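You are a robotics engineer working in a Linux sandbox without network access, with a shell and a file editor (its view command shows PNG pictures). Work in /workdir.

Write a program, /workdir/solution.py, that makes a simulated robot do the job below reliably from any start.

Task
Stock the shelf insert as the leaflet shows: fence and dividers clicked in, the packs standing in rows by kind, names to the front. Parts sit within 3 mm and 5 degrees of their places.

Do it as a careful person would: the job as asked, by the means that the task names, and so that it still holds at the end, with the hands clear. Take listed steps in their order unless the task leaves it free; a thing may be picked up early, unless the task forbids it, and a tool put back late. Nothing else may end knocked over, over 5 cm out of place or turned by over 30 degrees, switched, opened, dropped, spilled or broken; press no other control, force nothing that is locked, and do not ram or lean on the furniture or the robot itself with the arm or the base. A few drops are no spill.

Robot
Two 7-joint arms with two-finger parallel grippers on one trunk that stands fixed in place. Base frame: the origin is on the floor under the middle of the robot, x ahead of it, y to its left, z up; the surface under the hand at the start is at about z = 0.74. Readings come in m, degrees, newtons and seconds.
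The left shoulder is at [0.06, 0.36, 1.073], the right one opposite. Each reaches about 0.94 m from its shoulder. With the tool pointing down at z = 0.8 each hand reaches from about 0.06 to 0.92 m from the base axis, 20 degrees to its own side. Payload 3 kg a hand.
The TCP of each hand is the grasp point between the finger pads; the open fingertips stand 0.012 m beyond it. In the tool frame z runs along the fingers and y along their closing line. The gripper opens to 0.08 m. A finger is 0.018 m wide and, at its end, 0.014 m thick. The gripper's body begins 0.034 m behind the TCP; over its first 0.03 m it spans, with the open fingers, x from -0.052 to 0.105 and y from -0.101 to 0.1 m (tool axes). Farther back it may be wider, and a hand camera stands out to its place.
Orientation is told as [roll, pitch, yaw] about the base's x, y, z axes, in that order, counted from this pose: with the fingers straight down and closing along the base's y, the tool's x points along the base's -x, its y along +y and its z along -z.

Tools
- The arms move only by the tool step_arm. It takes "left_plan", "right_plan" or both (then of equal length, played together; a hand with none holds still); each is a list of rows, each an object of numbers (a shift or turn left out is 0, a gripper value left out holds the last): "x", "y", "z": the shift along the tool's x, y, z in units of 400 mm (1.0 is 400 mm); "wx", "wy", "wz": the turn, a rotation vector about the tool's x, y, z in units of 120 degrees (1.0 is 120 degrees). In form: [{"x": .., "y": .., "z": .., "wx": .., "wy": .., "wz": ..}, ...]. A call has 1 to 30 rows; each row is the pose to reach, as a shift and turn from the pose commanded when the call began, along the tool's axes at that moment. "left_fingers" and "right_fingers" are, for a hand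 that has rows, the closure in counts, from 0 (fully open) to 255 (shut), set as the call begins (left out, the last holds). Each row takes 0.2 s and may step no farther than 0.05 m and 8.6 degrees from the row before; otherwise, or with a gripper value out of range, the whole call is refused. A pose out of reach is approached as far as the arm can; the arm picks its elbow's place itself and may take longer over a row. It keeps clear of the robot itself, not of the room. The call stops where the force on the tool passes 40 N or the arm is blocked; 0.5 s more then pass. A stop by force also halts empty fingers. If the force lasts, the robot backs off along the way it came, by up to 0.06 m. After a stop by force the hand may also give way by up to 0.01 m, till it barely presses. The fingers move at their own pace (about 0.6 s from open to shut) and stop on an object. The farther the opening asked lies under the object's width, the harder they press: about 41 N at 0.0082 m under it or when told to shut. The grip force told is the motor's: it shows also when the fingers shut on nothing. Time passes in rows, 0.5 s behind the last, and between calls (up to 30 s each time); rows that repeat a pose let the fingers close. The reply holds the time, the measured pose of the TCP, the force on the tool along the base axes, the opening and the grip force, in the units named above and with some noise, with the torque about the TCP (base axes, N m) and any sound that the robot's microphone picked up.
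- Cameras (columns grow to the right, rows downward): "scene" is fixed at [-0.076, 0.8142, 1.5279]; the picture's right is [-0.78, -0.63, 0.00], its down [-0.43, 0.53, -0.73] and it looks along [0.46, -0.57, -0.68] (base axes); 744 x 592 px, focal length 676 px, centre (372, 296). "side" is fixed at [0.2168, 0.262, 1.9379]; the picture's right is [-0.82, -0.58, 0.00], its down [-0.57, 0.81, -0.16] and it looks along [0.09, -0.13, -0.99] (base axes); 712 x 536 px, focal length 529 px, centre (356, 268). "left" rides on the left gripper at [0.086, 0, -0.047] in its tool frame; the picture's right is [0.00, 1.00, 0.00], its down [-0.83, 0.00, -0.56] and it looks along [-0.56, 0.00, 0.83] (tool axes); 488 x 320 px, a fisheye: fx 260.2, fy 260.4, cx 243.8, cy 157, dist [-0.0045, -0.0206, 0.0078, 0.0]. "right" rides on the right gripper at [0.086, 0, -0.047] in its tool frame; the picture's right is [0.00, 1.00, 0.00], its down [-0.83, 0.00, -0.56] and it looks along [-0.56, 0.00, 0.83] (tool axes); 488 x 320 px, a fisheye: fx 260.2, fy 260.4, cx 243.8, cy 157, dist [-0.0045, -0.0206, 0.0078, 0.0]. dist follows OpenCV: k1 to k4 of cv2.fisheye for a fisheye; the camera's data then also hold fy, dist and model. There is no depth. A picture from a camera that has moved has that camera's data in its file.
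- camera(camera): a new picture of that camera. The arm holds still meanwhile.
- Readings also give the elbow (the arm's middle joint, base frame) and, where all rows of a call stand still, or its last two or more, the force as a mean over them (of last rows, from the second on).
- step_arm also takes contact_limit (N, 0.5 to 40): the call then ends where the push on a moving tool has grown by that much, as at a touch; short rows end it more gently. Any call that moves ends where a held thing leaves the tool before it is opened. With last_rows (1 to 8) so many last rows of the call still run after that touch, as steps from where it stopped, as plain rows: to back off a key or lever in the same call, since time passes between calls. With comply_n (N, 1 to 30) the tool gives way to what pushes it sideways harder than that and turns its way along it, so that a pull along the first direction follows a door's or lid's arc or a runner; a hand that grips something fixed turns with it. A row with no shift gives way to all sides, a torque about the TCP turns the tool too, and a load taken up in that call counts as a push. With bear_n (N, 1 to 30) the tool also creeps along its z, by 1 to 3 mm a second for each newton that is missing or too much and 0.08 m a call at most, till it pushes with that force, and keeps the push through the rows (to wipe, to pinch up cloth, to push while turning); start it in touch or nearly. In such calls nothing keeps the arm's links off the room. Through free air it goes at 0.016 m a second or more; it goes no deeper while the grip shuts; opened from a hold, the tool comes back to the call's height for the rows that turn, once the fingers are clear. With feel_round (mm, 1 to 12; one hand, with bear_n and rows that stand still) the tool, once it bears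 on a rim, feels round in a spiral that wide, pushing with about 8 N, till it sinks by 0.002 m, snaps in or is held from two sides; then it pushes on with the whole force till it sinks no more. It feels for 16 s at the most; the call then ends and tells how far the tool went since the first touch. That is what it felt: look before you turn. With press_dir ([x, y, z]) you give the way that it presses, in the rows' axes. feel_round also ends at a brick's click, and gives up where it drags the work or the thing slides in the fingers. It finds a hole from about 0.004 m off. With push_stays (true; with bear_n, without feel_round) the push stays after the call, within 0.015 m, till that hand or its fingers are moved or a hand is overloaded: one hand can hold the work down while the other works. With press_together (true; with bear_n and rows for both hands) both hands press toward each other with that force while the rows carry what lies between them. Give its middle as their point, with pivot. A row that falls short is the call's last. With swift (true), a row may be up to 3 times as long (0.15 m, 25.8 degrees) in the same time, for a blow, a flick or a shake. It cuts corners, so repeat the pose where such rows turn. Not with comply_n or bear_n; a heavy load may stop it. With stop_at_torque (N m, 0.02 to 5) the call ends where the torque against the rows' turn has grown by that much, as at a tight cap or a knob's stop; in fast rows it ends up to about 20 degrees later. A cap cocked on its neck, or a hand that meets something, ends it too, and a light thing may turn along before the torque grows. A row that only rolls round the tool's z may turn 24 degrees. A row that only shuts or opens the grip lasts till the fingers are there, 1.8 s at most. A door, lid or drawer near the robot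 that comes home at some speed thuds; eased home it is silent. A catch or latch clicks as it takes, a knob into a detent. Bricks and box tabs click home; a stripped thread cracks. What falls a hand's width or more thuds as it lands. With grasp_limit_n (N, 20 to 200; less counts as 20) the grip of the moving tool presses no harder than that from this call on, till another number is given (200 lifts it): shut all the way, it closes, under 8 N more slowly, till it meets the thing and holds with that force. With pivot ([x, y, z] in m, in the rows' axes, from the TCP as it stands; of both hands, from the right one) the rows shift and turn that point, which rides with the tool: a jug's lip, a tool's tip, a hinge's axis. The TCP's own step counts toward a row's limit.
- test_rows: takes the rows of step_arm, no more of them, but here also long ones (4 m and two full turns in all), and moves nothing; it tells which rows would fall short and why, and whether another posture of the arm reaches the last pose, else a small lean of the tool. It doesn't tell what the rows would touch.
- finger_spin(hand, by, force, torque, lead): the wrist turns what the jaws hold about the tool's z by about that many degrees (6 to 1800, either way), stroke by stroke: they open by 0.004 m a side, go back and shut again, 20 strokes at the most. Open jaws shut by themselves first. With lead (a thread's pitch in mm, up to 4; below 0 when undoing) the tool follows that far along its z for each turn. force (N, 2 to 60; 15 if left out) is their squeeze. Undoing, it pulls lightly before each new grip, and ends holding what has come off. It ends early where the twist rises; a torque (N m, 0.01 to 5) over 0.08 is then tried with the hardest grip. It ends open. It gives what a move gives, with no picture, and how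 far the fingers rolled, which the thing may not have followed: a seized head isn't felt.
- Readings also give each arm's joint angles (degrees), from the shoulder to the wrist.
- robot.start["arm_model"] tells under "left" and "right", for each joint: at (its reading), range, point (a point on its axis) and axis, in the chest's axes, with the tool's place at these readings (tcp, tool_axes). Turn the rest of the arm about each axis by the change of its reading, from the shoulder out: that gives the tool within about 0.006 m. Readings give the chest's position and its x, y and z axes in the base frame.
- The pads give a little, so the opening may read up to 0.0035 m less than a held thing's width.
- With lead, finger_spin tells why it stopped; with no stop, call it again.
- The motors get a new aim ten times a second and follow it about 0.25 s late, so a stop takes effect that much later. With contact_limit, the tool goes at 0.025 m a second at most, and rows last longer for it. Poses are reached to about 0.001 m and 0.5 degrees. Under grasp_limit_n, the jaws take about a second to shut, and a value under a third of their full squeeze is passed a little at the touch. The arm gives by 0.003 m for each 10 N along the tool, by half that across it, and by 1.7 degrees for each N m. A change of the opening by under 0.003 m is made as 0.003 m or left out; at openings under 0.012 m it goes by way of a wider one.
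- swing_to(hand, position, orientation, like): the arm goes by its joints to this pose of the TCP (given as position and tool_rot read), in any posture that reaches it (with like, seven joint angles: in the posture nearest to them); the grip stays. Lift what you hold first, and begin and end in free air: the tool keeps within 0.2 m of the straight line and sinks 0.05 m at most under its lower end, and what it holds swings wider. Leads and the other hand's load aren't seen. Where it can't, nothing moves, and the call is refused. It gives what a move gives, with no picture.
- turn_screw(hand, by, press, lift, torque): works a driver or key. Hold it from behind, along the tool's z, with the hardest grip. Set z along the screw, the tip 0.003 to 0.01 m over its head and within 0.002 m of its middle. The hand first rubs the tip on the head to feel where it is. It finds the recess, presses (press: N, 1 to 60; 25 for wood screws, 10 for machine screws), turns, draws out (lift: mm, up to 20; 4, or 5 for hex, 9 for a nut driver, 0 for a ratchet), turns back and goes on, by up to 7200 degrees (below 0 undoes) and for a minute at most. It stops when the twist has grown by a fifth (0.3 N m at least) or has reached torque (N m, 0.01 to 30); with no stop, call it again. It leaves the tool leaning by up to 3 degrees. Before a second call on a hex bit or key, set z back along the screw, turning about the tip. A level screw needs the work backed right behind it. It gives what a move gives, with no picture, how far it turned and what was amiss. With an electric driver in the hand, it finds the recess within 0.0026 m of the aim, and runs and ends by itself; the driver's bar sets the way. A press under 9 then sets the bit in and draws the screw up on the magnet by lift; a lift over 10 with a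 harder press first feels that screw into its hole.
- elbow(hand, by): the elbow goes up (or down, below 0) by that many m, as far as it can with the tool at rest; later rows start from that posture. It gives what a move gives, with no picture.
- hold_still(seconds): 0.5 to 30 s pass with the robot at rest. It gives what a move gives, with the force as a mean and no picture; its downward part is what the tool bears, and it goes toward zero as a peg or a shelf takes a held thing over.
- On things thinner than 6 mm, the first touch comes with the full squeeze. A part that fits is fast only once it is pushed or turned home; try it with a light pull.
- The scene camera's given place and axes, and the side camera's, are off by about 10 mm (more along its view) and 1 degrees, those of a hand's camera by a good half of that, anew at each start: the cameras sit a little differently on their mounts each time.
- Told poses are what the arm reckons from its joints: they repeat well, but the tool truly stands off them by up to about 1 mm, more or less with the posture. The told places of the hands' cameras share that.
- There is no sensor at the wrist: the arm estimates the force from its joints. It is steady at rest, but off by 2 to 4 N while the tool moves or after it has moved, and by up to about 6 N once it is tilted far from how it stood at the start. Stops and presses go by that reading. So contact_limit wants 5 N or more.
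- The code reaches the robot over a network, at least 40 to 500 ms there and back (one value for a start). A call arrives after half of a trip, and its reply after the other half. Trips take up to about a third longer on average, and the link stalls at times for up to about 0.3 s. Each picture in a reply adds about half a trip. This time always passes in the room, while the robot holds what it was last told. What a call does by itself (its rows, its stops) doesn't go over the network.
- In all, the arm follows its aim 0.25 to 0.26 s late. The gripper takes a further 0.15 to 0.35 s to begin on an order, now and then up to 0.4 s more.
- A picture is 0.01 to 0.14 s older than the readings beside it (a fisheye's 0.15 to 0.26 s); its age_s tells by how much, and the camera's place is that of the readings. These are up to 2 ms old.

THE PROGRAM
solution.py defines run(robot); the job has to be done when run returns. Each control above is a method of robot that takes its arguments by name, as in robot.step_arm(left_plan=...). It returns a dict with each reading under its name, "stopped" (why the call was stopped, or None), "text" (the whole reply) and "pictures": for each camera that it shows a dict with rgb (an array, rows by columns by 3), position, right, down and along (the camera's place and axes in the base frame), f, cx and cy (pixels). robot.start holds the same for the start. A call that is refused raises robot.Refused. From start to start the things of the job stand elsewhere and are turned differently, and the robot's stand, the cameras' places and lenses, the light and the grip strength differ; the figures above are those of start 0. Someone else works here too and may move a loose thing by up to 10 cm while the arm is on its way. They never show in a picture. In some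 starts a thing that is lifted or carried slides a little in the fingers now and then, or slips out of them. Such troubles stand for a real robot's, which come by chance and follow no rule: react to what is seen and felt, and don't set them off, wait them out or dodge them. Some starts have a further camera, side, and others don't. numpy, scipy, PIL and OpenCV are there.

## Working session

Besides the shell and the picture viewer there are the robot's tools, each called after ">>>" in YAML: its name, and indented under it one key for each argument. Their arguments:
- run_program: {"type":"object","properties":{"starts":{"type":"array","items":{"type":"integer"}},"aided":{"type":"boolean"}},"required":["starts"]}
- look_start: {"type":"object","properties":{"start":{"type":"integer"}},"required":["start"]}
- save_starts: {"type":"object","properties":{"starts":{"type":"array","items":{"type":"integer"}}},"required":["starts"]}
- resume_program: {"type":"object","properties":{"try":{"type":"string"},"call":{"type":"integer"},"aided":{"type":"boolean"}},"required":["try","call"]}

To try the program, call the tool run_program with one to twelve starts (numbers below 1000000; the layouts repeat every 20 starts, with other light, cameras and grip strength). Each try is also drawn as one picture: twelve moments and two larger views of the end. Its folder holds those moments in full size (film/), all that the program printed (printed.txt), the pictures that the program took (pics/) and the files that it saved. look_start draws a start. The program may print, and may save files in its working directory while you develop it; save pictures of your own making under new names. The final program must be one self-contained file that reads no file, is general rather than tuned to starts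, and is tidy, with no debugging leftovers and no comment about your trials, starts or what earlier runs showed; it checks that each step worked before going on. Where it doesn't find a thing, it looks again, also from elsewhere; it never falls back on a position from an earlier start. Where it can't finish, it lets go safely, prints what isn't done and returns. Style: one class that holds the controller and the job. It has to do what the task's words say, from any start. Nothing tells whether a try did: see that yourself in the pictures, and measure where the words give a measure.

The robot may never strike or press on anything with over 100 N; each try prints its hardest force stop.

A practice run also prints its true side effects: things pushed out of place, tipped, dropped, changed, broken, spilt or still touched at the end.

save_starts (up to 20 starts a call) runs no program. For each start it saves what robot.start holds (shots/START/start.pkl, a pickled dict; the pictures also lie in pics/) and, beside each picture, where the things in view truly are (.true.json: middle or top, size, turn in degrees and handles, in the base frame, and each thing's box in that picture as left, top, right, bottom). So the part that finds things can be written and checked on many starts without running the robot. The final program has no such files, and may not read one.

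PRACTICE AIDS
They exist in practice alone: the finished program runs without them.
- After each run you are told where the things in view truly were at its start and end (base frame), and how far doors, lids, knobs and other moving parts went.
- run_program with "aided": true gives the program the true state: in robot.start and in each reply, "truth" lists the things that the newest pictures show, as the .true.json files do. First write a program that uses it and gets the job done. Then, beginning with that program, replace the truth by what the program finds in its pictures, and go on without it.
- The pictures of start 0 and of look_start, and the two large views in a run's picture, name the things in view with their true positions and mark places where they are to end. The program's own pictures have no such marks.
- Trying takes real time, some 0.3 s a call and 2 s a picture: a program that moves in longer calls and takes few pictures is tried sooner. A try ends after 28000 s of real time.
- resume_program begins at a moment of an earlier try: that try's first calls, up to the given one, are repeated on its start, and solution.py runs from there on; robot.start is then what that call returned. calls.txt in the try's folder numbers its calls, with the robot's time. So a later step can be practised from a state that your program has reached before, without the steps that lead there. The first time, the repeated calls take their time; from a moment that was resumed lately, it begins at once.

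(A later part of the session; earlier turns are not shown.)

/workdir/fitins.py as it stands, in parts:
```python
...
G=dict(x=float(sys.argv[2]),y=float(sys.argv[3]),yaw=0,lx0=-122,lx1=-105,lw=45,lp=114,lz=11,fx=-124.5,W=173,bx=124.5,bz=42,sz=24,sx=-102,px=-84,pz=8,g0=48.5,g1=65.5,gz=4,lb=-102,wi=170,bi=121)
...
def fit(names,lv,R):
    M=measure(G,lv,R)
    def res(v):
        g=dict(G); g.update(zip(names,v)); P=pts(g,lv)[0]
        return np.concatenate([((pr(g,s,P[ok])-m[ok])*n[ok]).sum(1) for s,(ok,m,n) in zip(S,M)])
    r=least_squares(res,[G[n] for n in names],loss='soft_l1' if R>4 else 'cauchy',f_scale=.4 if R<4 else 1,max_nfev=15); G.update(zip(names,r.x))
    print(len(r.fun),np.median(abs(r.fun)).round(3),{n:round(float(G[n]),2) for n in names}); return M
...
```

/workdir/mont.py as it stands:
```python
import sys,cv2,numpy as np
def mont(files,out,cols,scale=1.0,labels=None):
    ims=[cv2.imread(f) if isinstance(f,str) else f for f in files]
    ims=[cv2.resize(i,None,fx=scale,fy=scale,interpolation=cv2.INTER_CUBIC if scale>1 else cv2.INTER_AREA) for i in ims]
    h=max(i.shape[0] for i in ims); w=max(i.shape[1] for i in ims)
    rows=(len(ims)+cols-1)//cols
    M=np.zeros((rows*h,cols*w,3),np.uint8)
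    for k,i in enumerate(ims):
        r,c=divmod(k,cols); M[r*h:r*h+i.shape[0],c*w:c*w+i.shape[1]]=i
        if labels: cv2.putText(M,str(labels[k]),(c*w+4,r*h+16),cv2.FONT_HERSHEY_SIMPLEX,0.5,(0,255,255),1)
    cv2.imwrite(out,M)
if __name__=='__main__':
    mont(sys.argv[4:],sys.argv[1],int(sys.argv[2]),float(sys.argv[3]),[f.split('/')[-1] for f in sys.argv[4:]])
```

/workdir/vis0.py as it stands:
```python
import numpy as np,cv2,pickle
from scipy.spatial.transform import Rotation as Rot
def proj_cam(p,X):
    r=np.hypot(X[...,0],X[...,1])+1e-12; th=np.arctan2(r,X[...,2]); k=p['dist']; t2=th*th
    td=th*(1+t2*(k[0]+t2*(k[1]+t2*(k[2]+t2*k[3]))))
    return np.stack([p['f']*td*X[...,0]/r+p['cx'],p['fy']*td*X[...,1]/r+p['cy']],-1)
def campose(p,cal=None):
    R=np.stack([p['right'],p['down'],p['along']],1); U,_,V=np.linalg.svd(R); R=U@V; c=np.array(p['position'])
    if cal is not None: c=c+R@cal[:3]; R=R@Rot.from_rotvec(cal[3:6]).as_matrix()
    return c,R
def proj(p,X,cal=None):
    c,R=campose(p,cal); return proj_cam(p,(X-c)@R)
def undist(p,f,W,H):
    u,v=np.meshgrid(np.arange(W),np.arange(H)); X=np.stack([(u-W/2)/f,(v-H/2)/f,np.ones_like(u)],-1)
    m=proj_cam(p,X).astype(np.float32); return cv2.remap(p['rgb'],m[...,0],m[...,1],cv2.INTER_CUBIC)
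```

```bash
cd /workdir && python -c "
import pickle,numpy as np
from mont import mont
D=pickle.load(open('runs/009_start11/shots.pkl','rb'))['shots']
o=[s for s in D if s['tag']=='orbit']
mont([np.ascontiguousarray(s['pic']['rgb'][::-1,::-1,::-1]) for s in o[:12]],'v/m.png',4,1.0,list(range(12)))
o=[s for s in D if s['tag'] in('survey','ins')][:16]
mont([np.ascontiguousarray(s['pic']['rgb'][::-1,::-1,::-1]) for s in o],'v/m2.png',4,1.0,list(range(16)))
"
```

```text
(no output)
```

View /workdir/v/m.png

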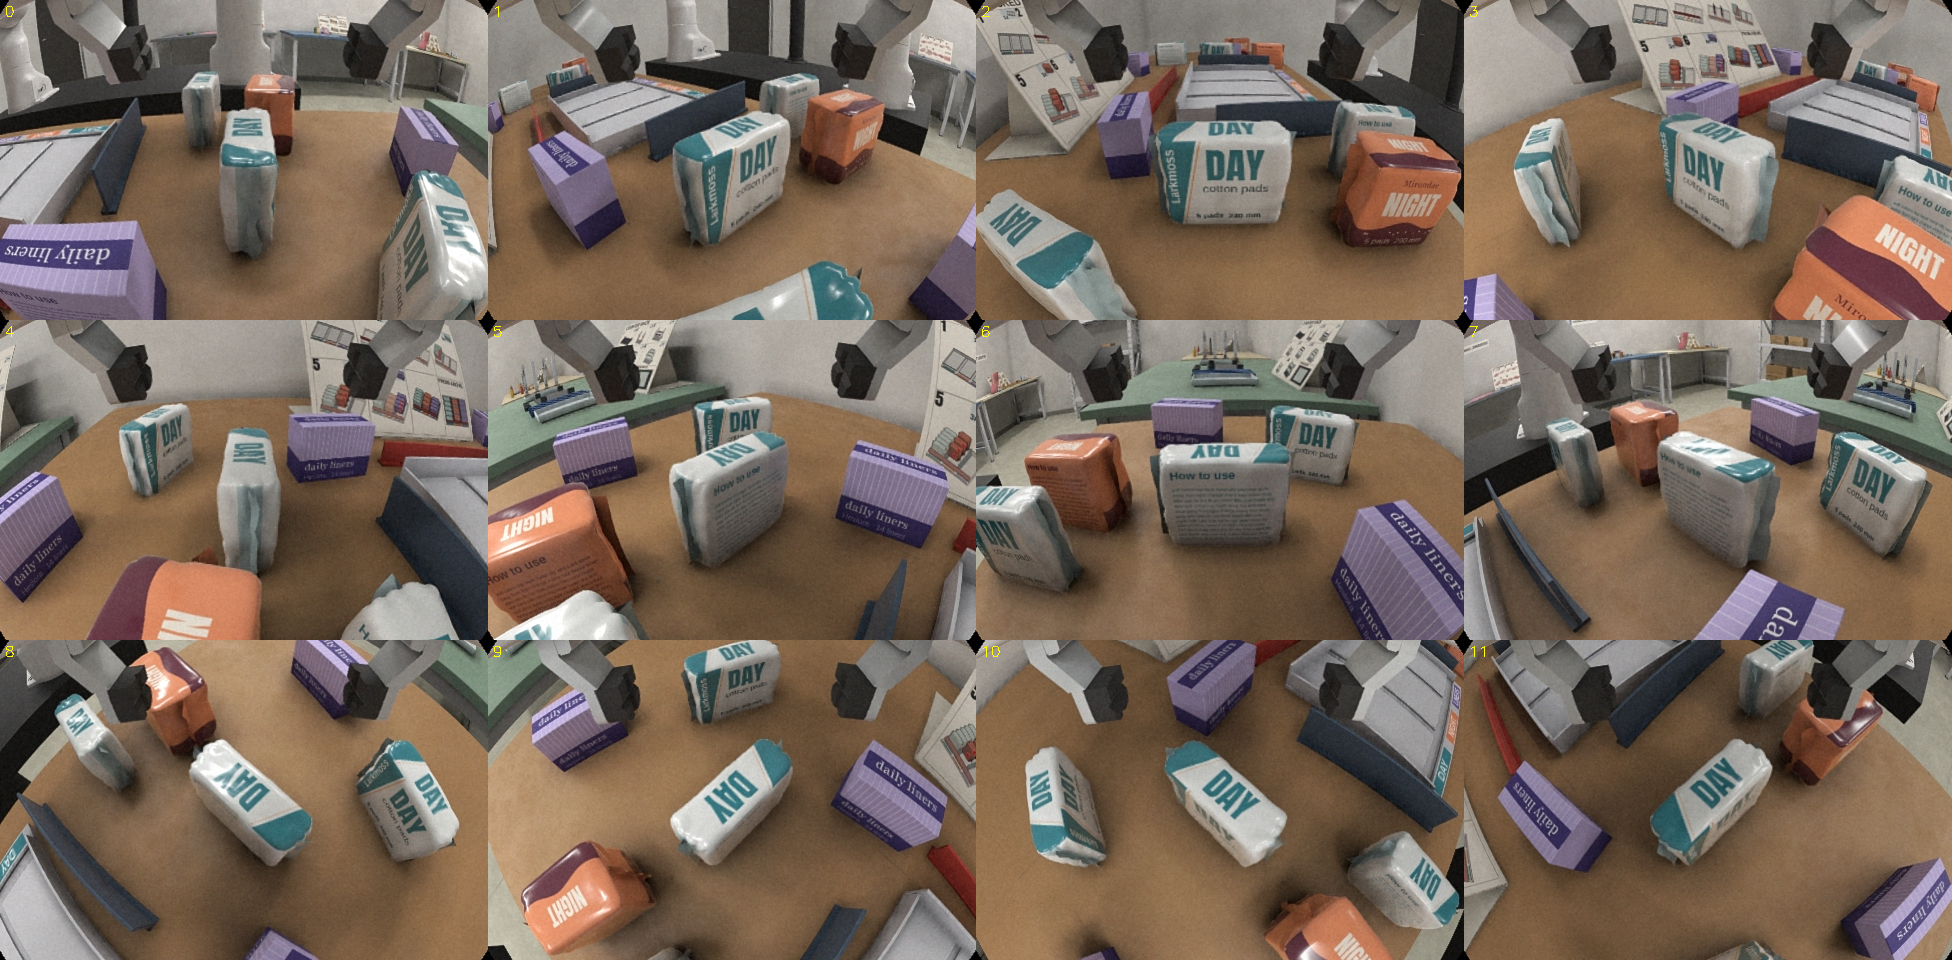

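View /workdir/v/m2.png

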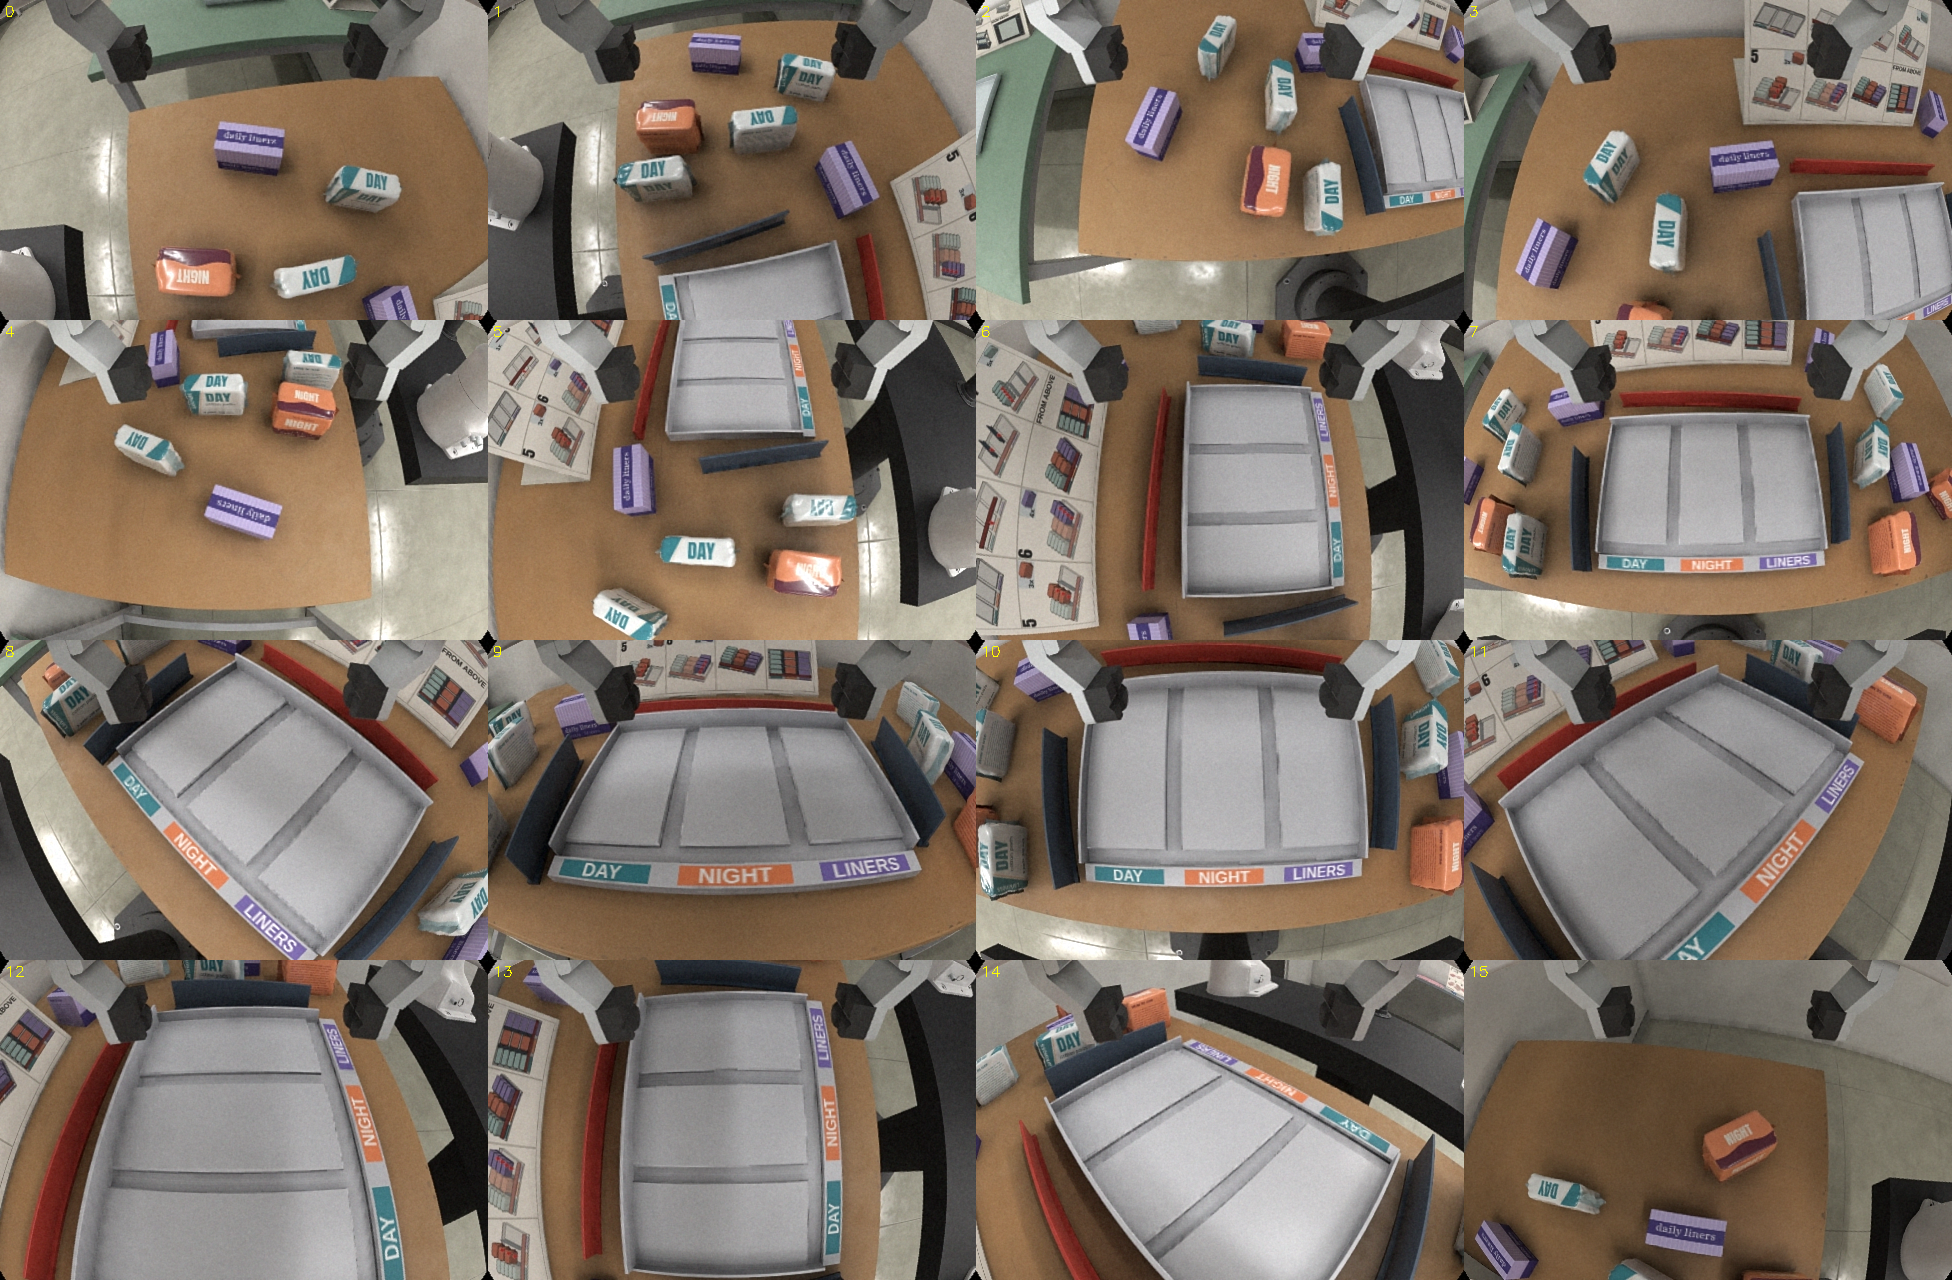

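```bash
cd /workdir && cat > cal1.py <<'E'
import sys,pickle,numpy as np
run=sys.argv[1]
D=pickle.load(open(f'runs/{run}/shots.pkl','rb')); I=[t for t in D['truth'] if t['name']=='shelf insert'][0]['centre']
pickle.dump(D['shots'],open('/tmp/s.pkl','wb'))
sys.argv=['','/tmp/s.pkl',I[0]*1000,I[1]*1000]
import fitins as F
F.G.update(lx0=-122.5,lx1=-104.5,lw=44.8,lp=114,lz=14,W=173,bx=124.5,bz=42,sz=30)
for R in(12,9,6,5,3): F.fit(['x','y','yaw']+F.cal,0,R)
for R in(3,2): F.fit(['x','y','yaw']+F.cal,1,R)
pickle.dump(F.G,open(f'runs/{run}/G.pkl','wb'))
E
for s in 11 6 7 1 0; do echo $s; python cal1.py 009_start$s | tail -1; done
```

```text
11
1409 0.354 {'x': 483.88, 'y': -1.66, 'yaw': -0.21, 'l0': 1.23, 'l1': -1.32, 'l2': 4.34, 'l3': -0.55, 'l4': 0.51, 'l5': 0.59, 'r0': 8.1, 'r1': -5.3, 'r2': -9.99, 'r3': -0.41, 'r4': -0.44, 'r5': 0.17}
6
1403 0.242 {'x': 483.81, 'y': 100.33, 'yaw': 0.13, 'l0': 5.36, 'l1': 0.39, 'l2': -8.27, 'l3': -0.92, 'l4': 0.17, 'l5': -0.57, 'r0': -7.46, 'r1': 2.11, 'r2': 1.12, 'r3': -0.44, 'r4': -0.15, 'r5': -0.41}
7
1438 0.309 {'x': 434.22, 'y': 49.4, 'yaw': -0.01, 'l0': -3.42, 'l1': -6.8, 'l2': 5.65, 'l3': -0.52, 'l4': 0.18, 'l5': -0.44, 'r0': -2.29, 'r1': 1.44, 'r2': -7.89, 'r3': -0.66, 'r4': 0.39, 'r5': -0.03}
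1
1415 0.24 {'x': 534.62, 'y': -0.34, 'yaw': -0.23, 'l0': 1.17, 'l1': -1.3, 'l2': 3.35, 'l3': -0.58, 'l4': 0.27, 'l5': -0.81, 'r0': 3.24, 'r1': -7.24, 'r2': -7.89, 'r3': -0.95, 'r4': -0.75, 'r5': 0.42}
0
1364 0.268 {'x': 433.25, 'y': 49.43, 'yaw': 0.37, 'l0': -2.8, 'l1': 1.74, 'l2': 3.55, 'l3': 0.07, 'l4': 0.32, 'l5': 0.07, 'r0': -0.93, 'r1': -5.08, 'r2': 10.8, 'r3': -0.83, 'r4': 0.19, 'r5': -0.95}
```

```bash
cd /workdir && cat > faces.py <<'E'
from vis0 import *
import sys
def faces(run,name,out,sc=6):
    D=pickle.load(open(f'runs/{run}/shots.pkl','rb')); G=pickle.load(open(f'runs/{run}/G.pkl','rb'))
    S=[s for s in D['shots'] if s['tag']=='orbit' and name in s['of']['name']]; t=S[0]['of']
    c=np.array(t['centre']); R=Rot.from_euler('z',t['yaw'],degrees=True).as_matrix(); L,T,H=np.array(t['size'])*500; c[2]=.74+H/1000
    F={'top':((0,0,H),(1,0,0),(0,1,0),T+8),'front':((0,-T,0),(1,0,0),(0,0,1),48),'back':((0,T,0),(-1,0,0),(0,0,1),48),'right':((L-2,0,0),(0,1,0),(0,0,1),48),'left':((-L+2,0,0),(0,-1,0),(0,0,1),48)}
    ims=[]
    for k,(o,a,b,hh) in F.items():
        u,v=np.meshgrid(np.arange(-60,60,1/sc),np.arange(50,-50,-1/sc)); X=(np.array(o)+u[...,None]*a+v[...,None]*b)/1000@R.T+c; n=R@np.cross(a,b)
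        acc=[];W=[]
        for s in S:
            h=s['hand'][0]; cal=np.array([G[h+str(i)] for i in range(6)])*np.array([1e-3]*3+[np.pi/180]*3)
            e=campose(s['pic'],cal)[0]-c; w=e@n/np.linalg.norm(e)
            m=proj(s['pic'],X,cal).astype('f4'); acc.append(cv2.remap(s['pic']['rgb'],m[...,0],m[...,1],cv2.INTER_CUBIC).astype('f4')); W.append(w)
        W=np.array(W); W=(W>W.max()-0.04)*1.; im=(np.tensordot(W,np.array(acc),1)/W.sum()*1.15).clip(0,255).astype('u1')[...,::-1].copy()
        for g in range(-60,61,10):
            for q in range(-50,51,10): cv2.drawMarker(im,(int((g+60)*sc),int((50-q)*sc)),(0,255,255) if g and q else (0,0,255),cv2.MARKER_CROSS,5)
            cv2.putText(im,str(g),(int((g+60)*sc)-10,12),0,.4,(0,255,255)); cv2.putText(im,str(g),(0,int((50-g)*sc)+4),0,.4,(0,255,255))
        cv2.putText(im,k,(40,40),0,.8,(255,255,255)); ims.append(im)
    from mont import mont; mont(ims,out,3)
faces('009_start11','day','v/fd.png',5); faces('009_start6','night','v/fn.png',5); faces('009_start7','liner','v/fl.png',5)
E
python faces.py
```

```text
(no output)
```

View /workdir/v/fd.png

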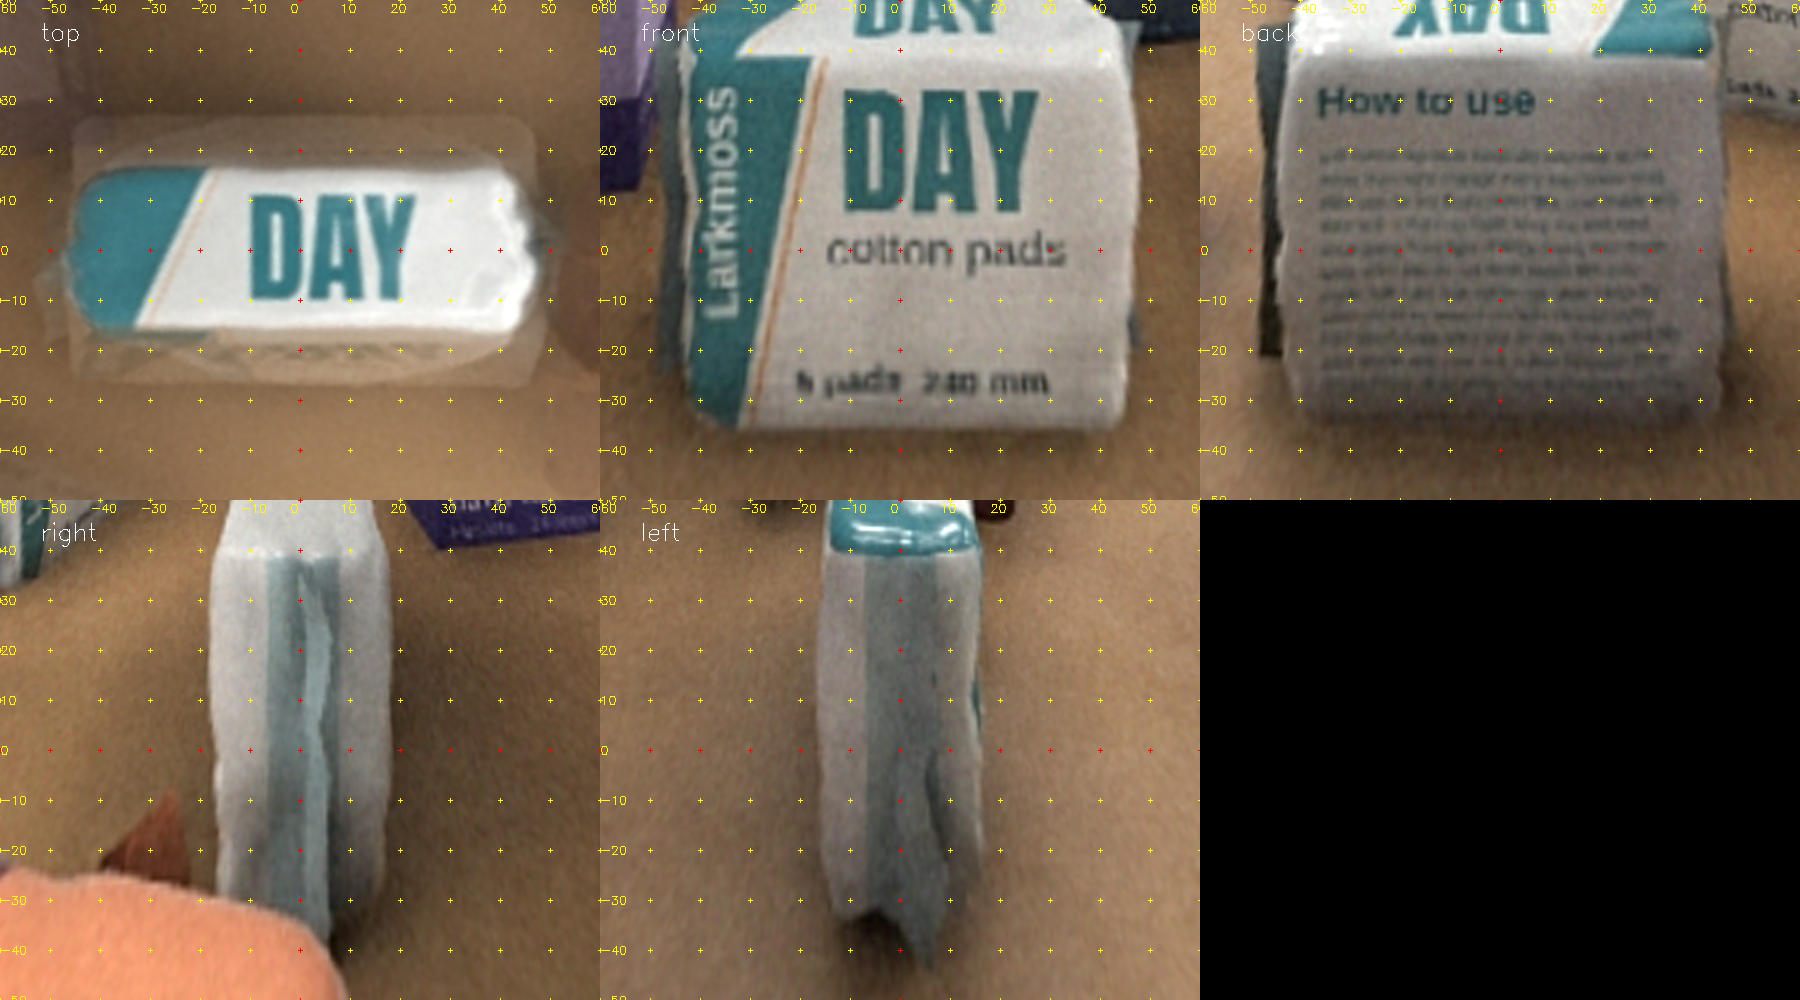

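View /workdir/v/fn.png

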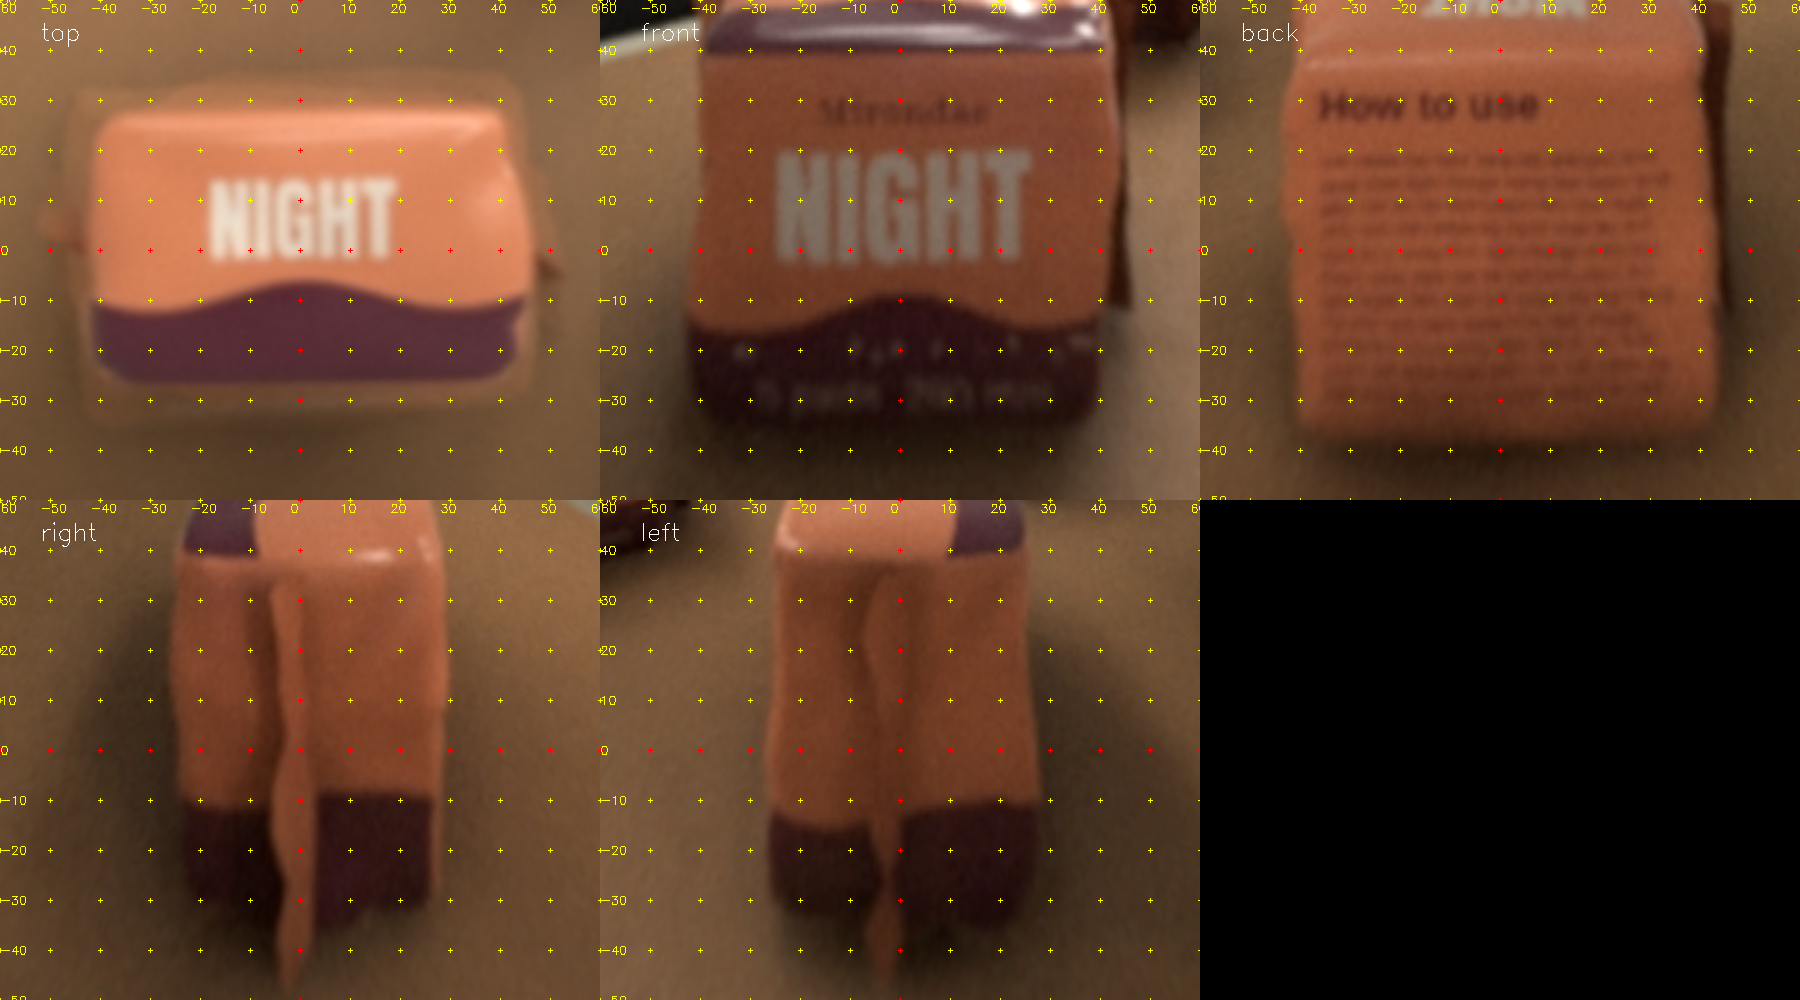

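View /workdir/v/fl.png

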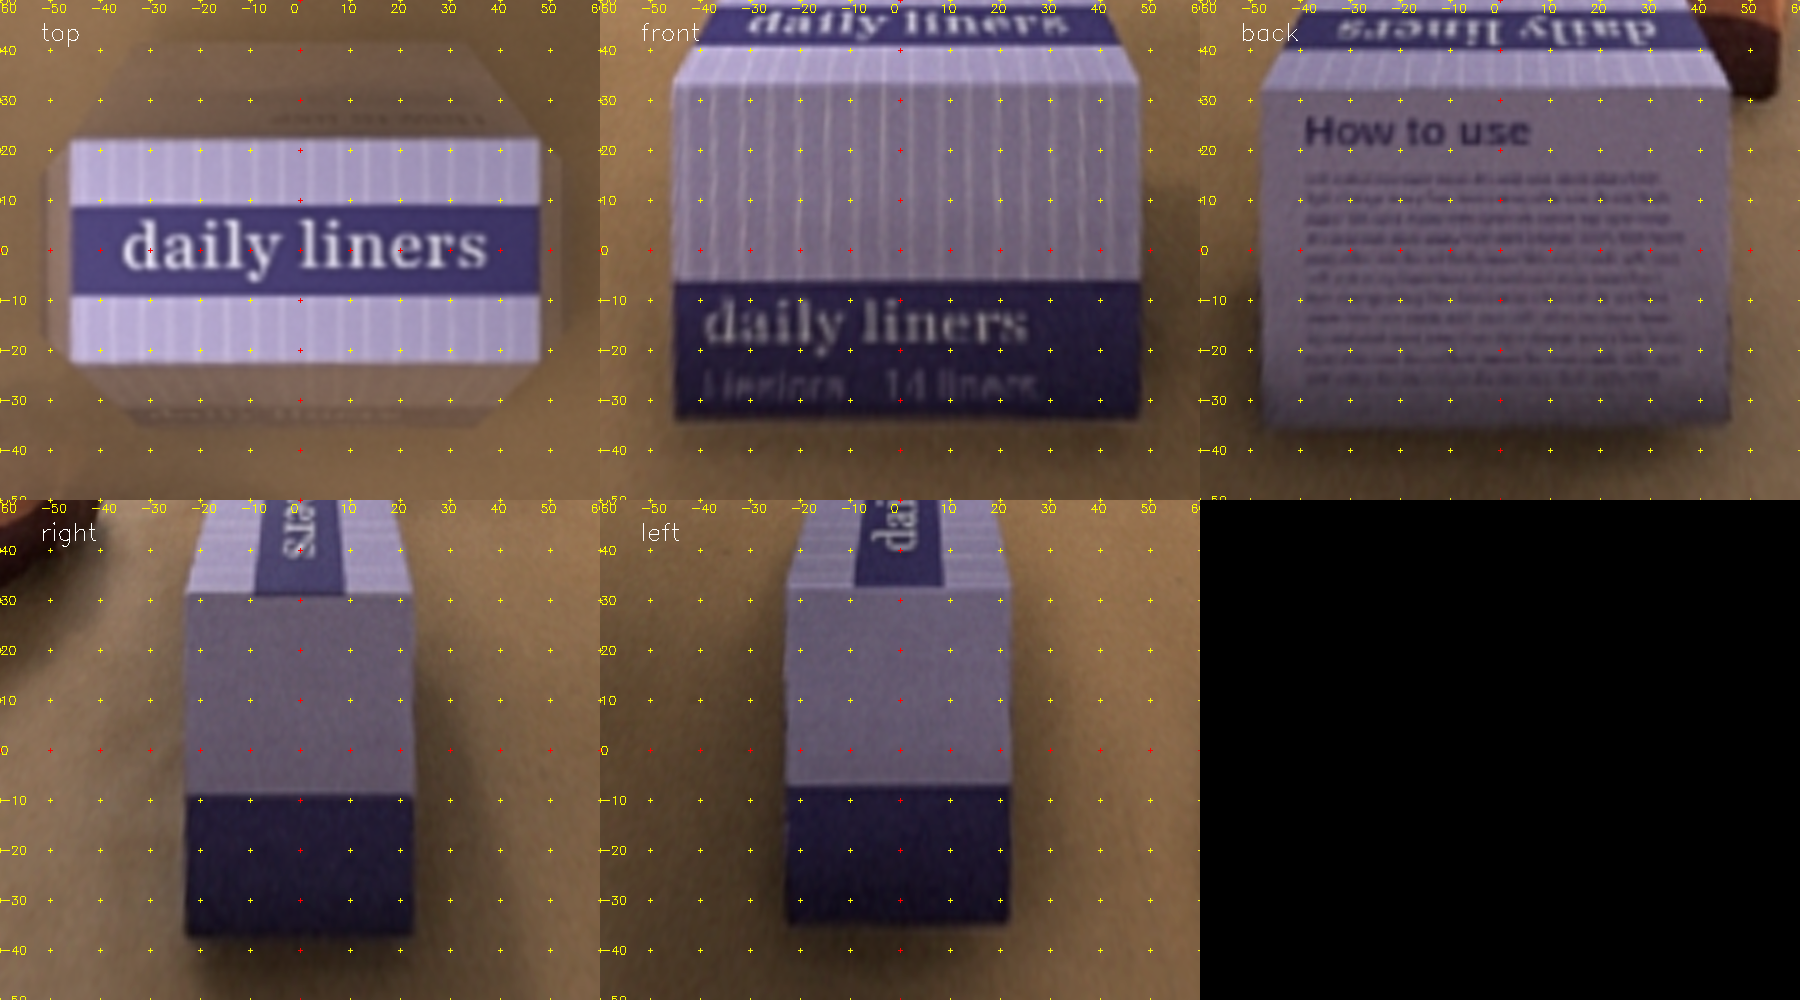

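```bash
cd /workdir && python -c "
import pickle,numpy as np
from mont import mont
f=lambda s:np.ascontiguousarray((s['pic']['rgb'][::-1,::-1,::-1].astype('f4')/255)**.75*255).astype('u1')
D=pickle.load(open('runs/009_start1/shots.pkl','rb'))['shots']
o=[s for s in D if s['tag']=='orbit'][:8]
o+=[s for s in D if s['tag']=='hover' and 'fence' in s['of']['name']]
D=pickle.load(open('runs/009_start0/shots.pkl','rb'))['shots']
o+=[s for s in D if s['tag']=='survey'][5:6]+[s for s in D if s['tag']=='ins'][1:2]
mont([f(s) for s in o],'v/m.png',3,1.3,list(range(12)))
"
```

```text
(no output)
```

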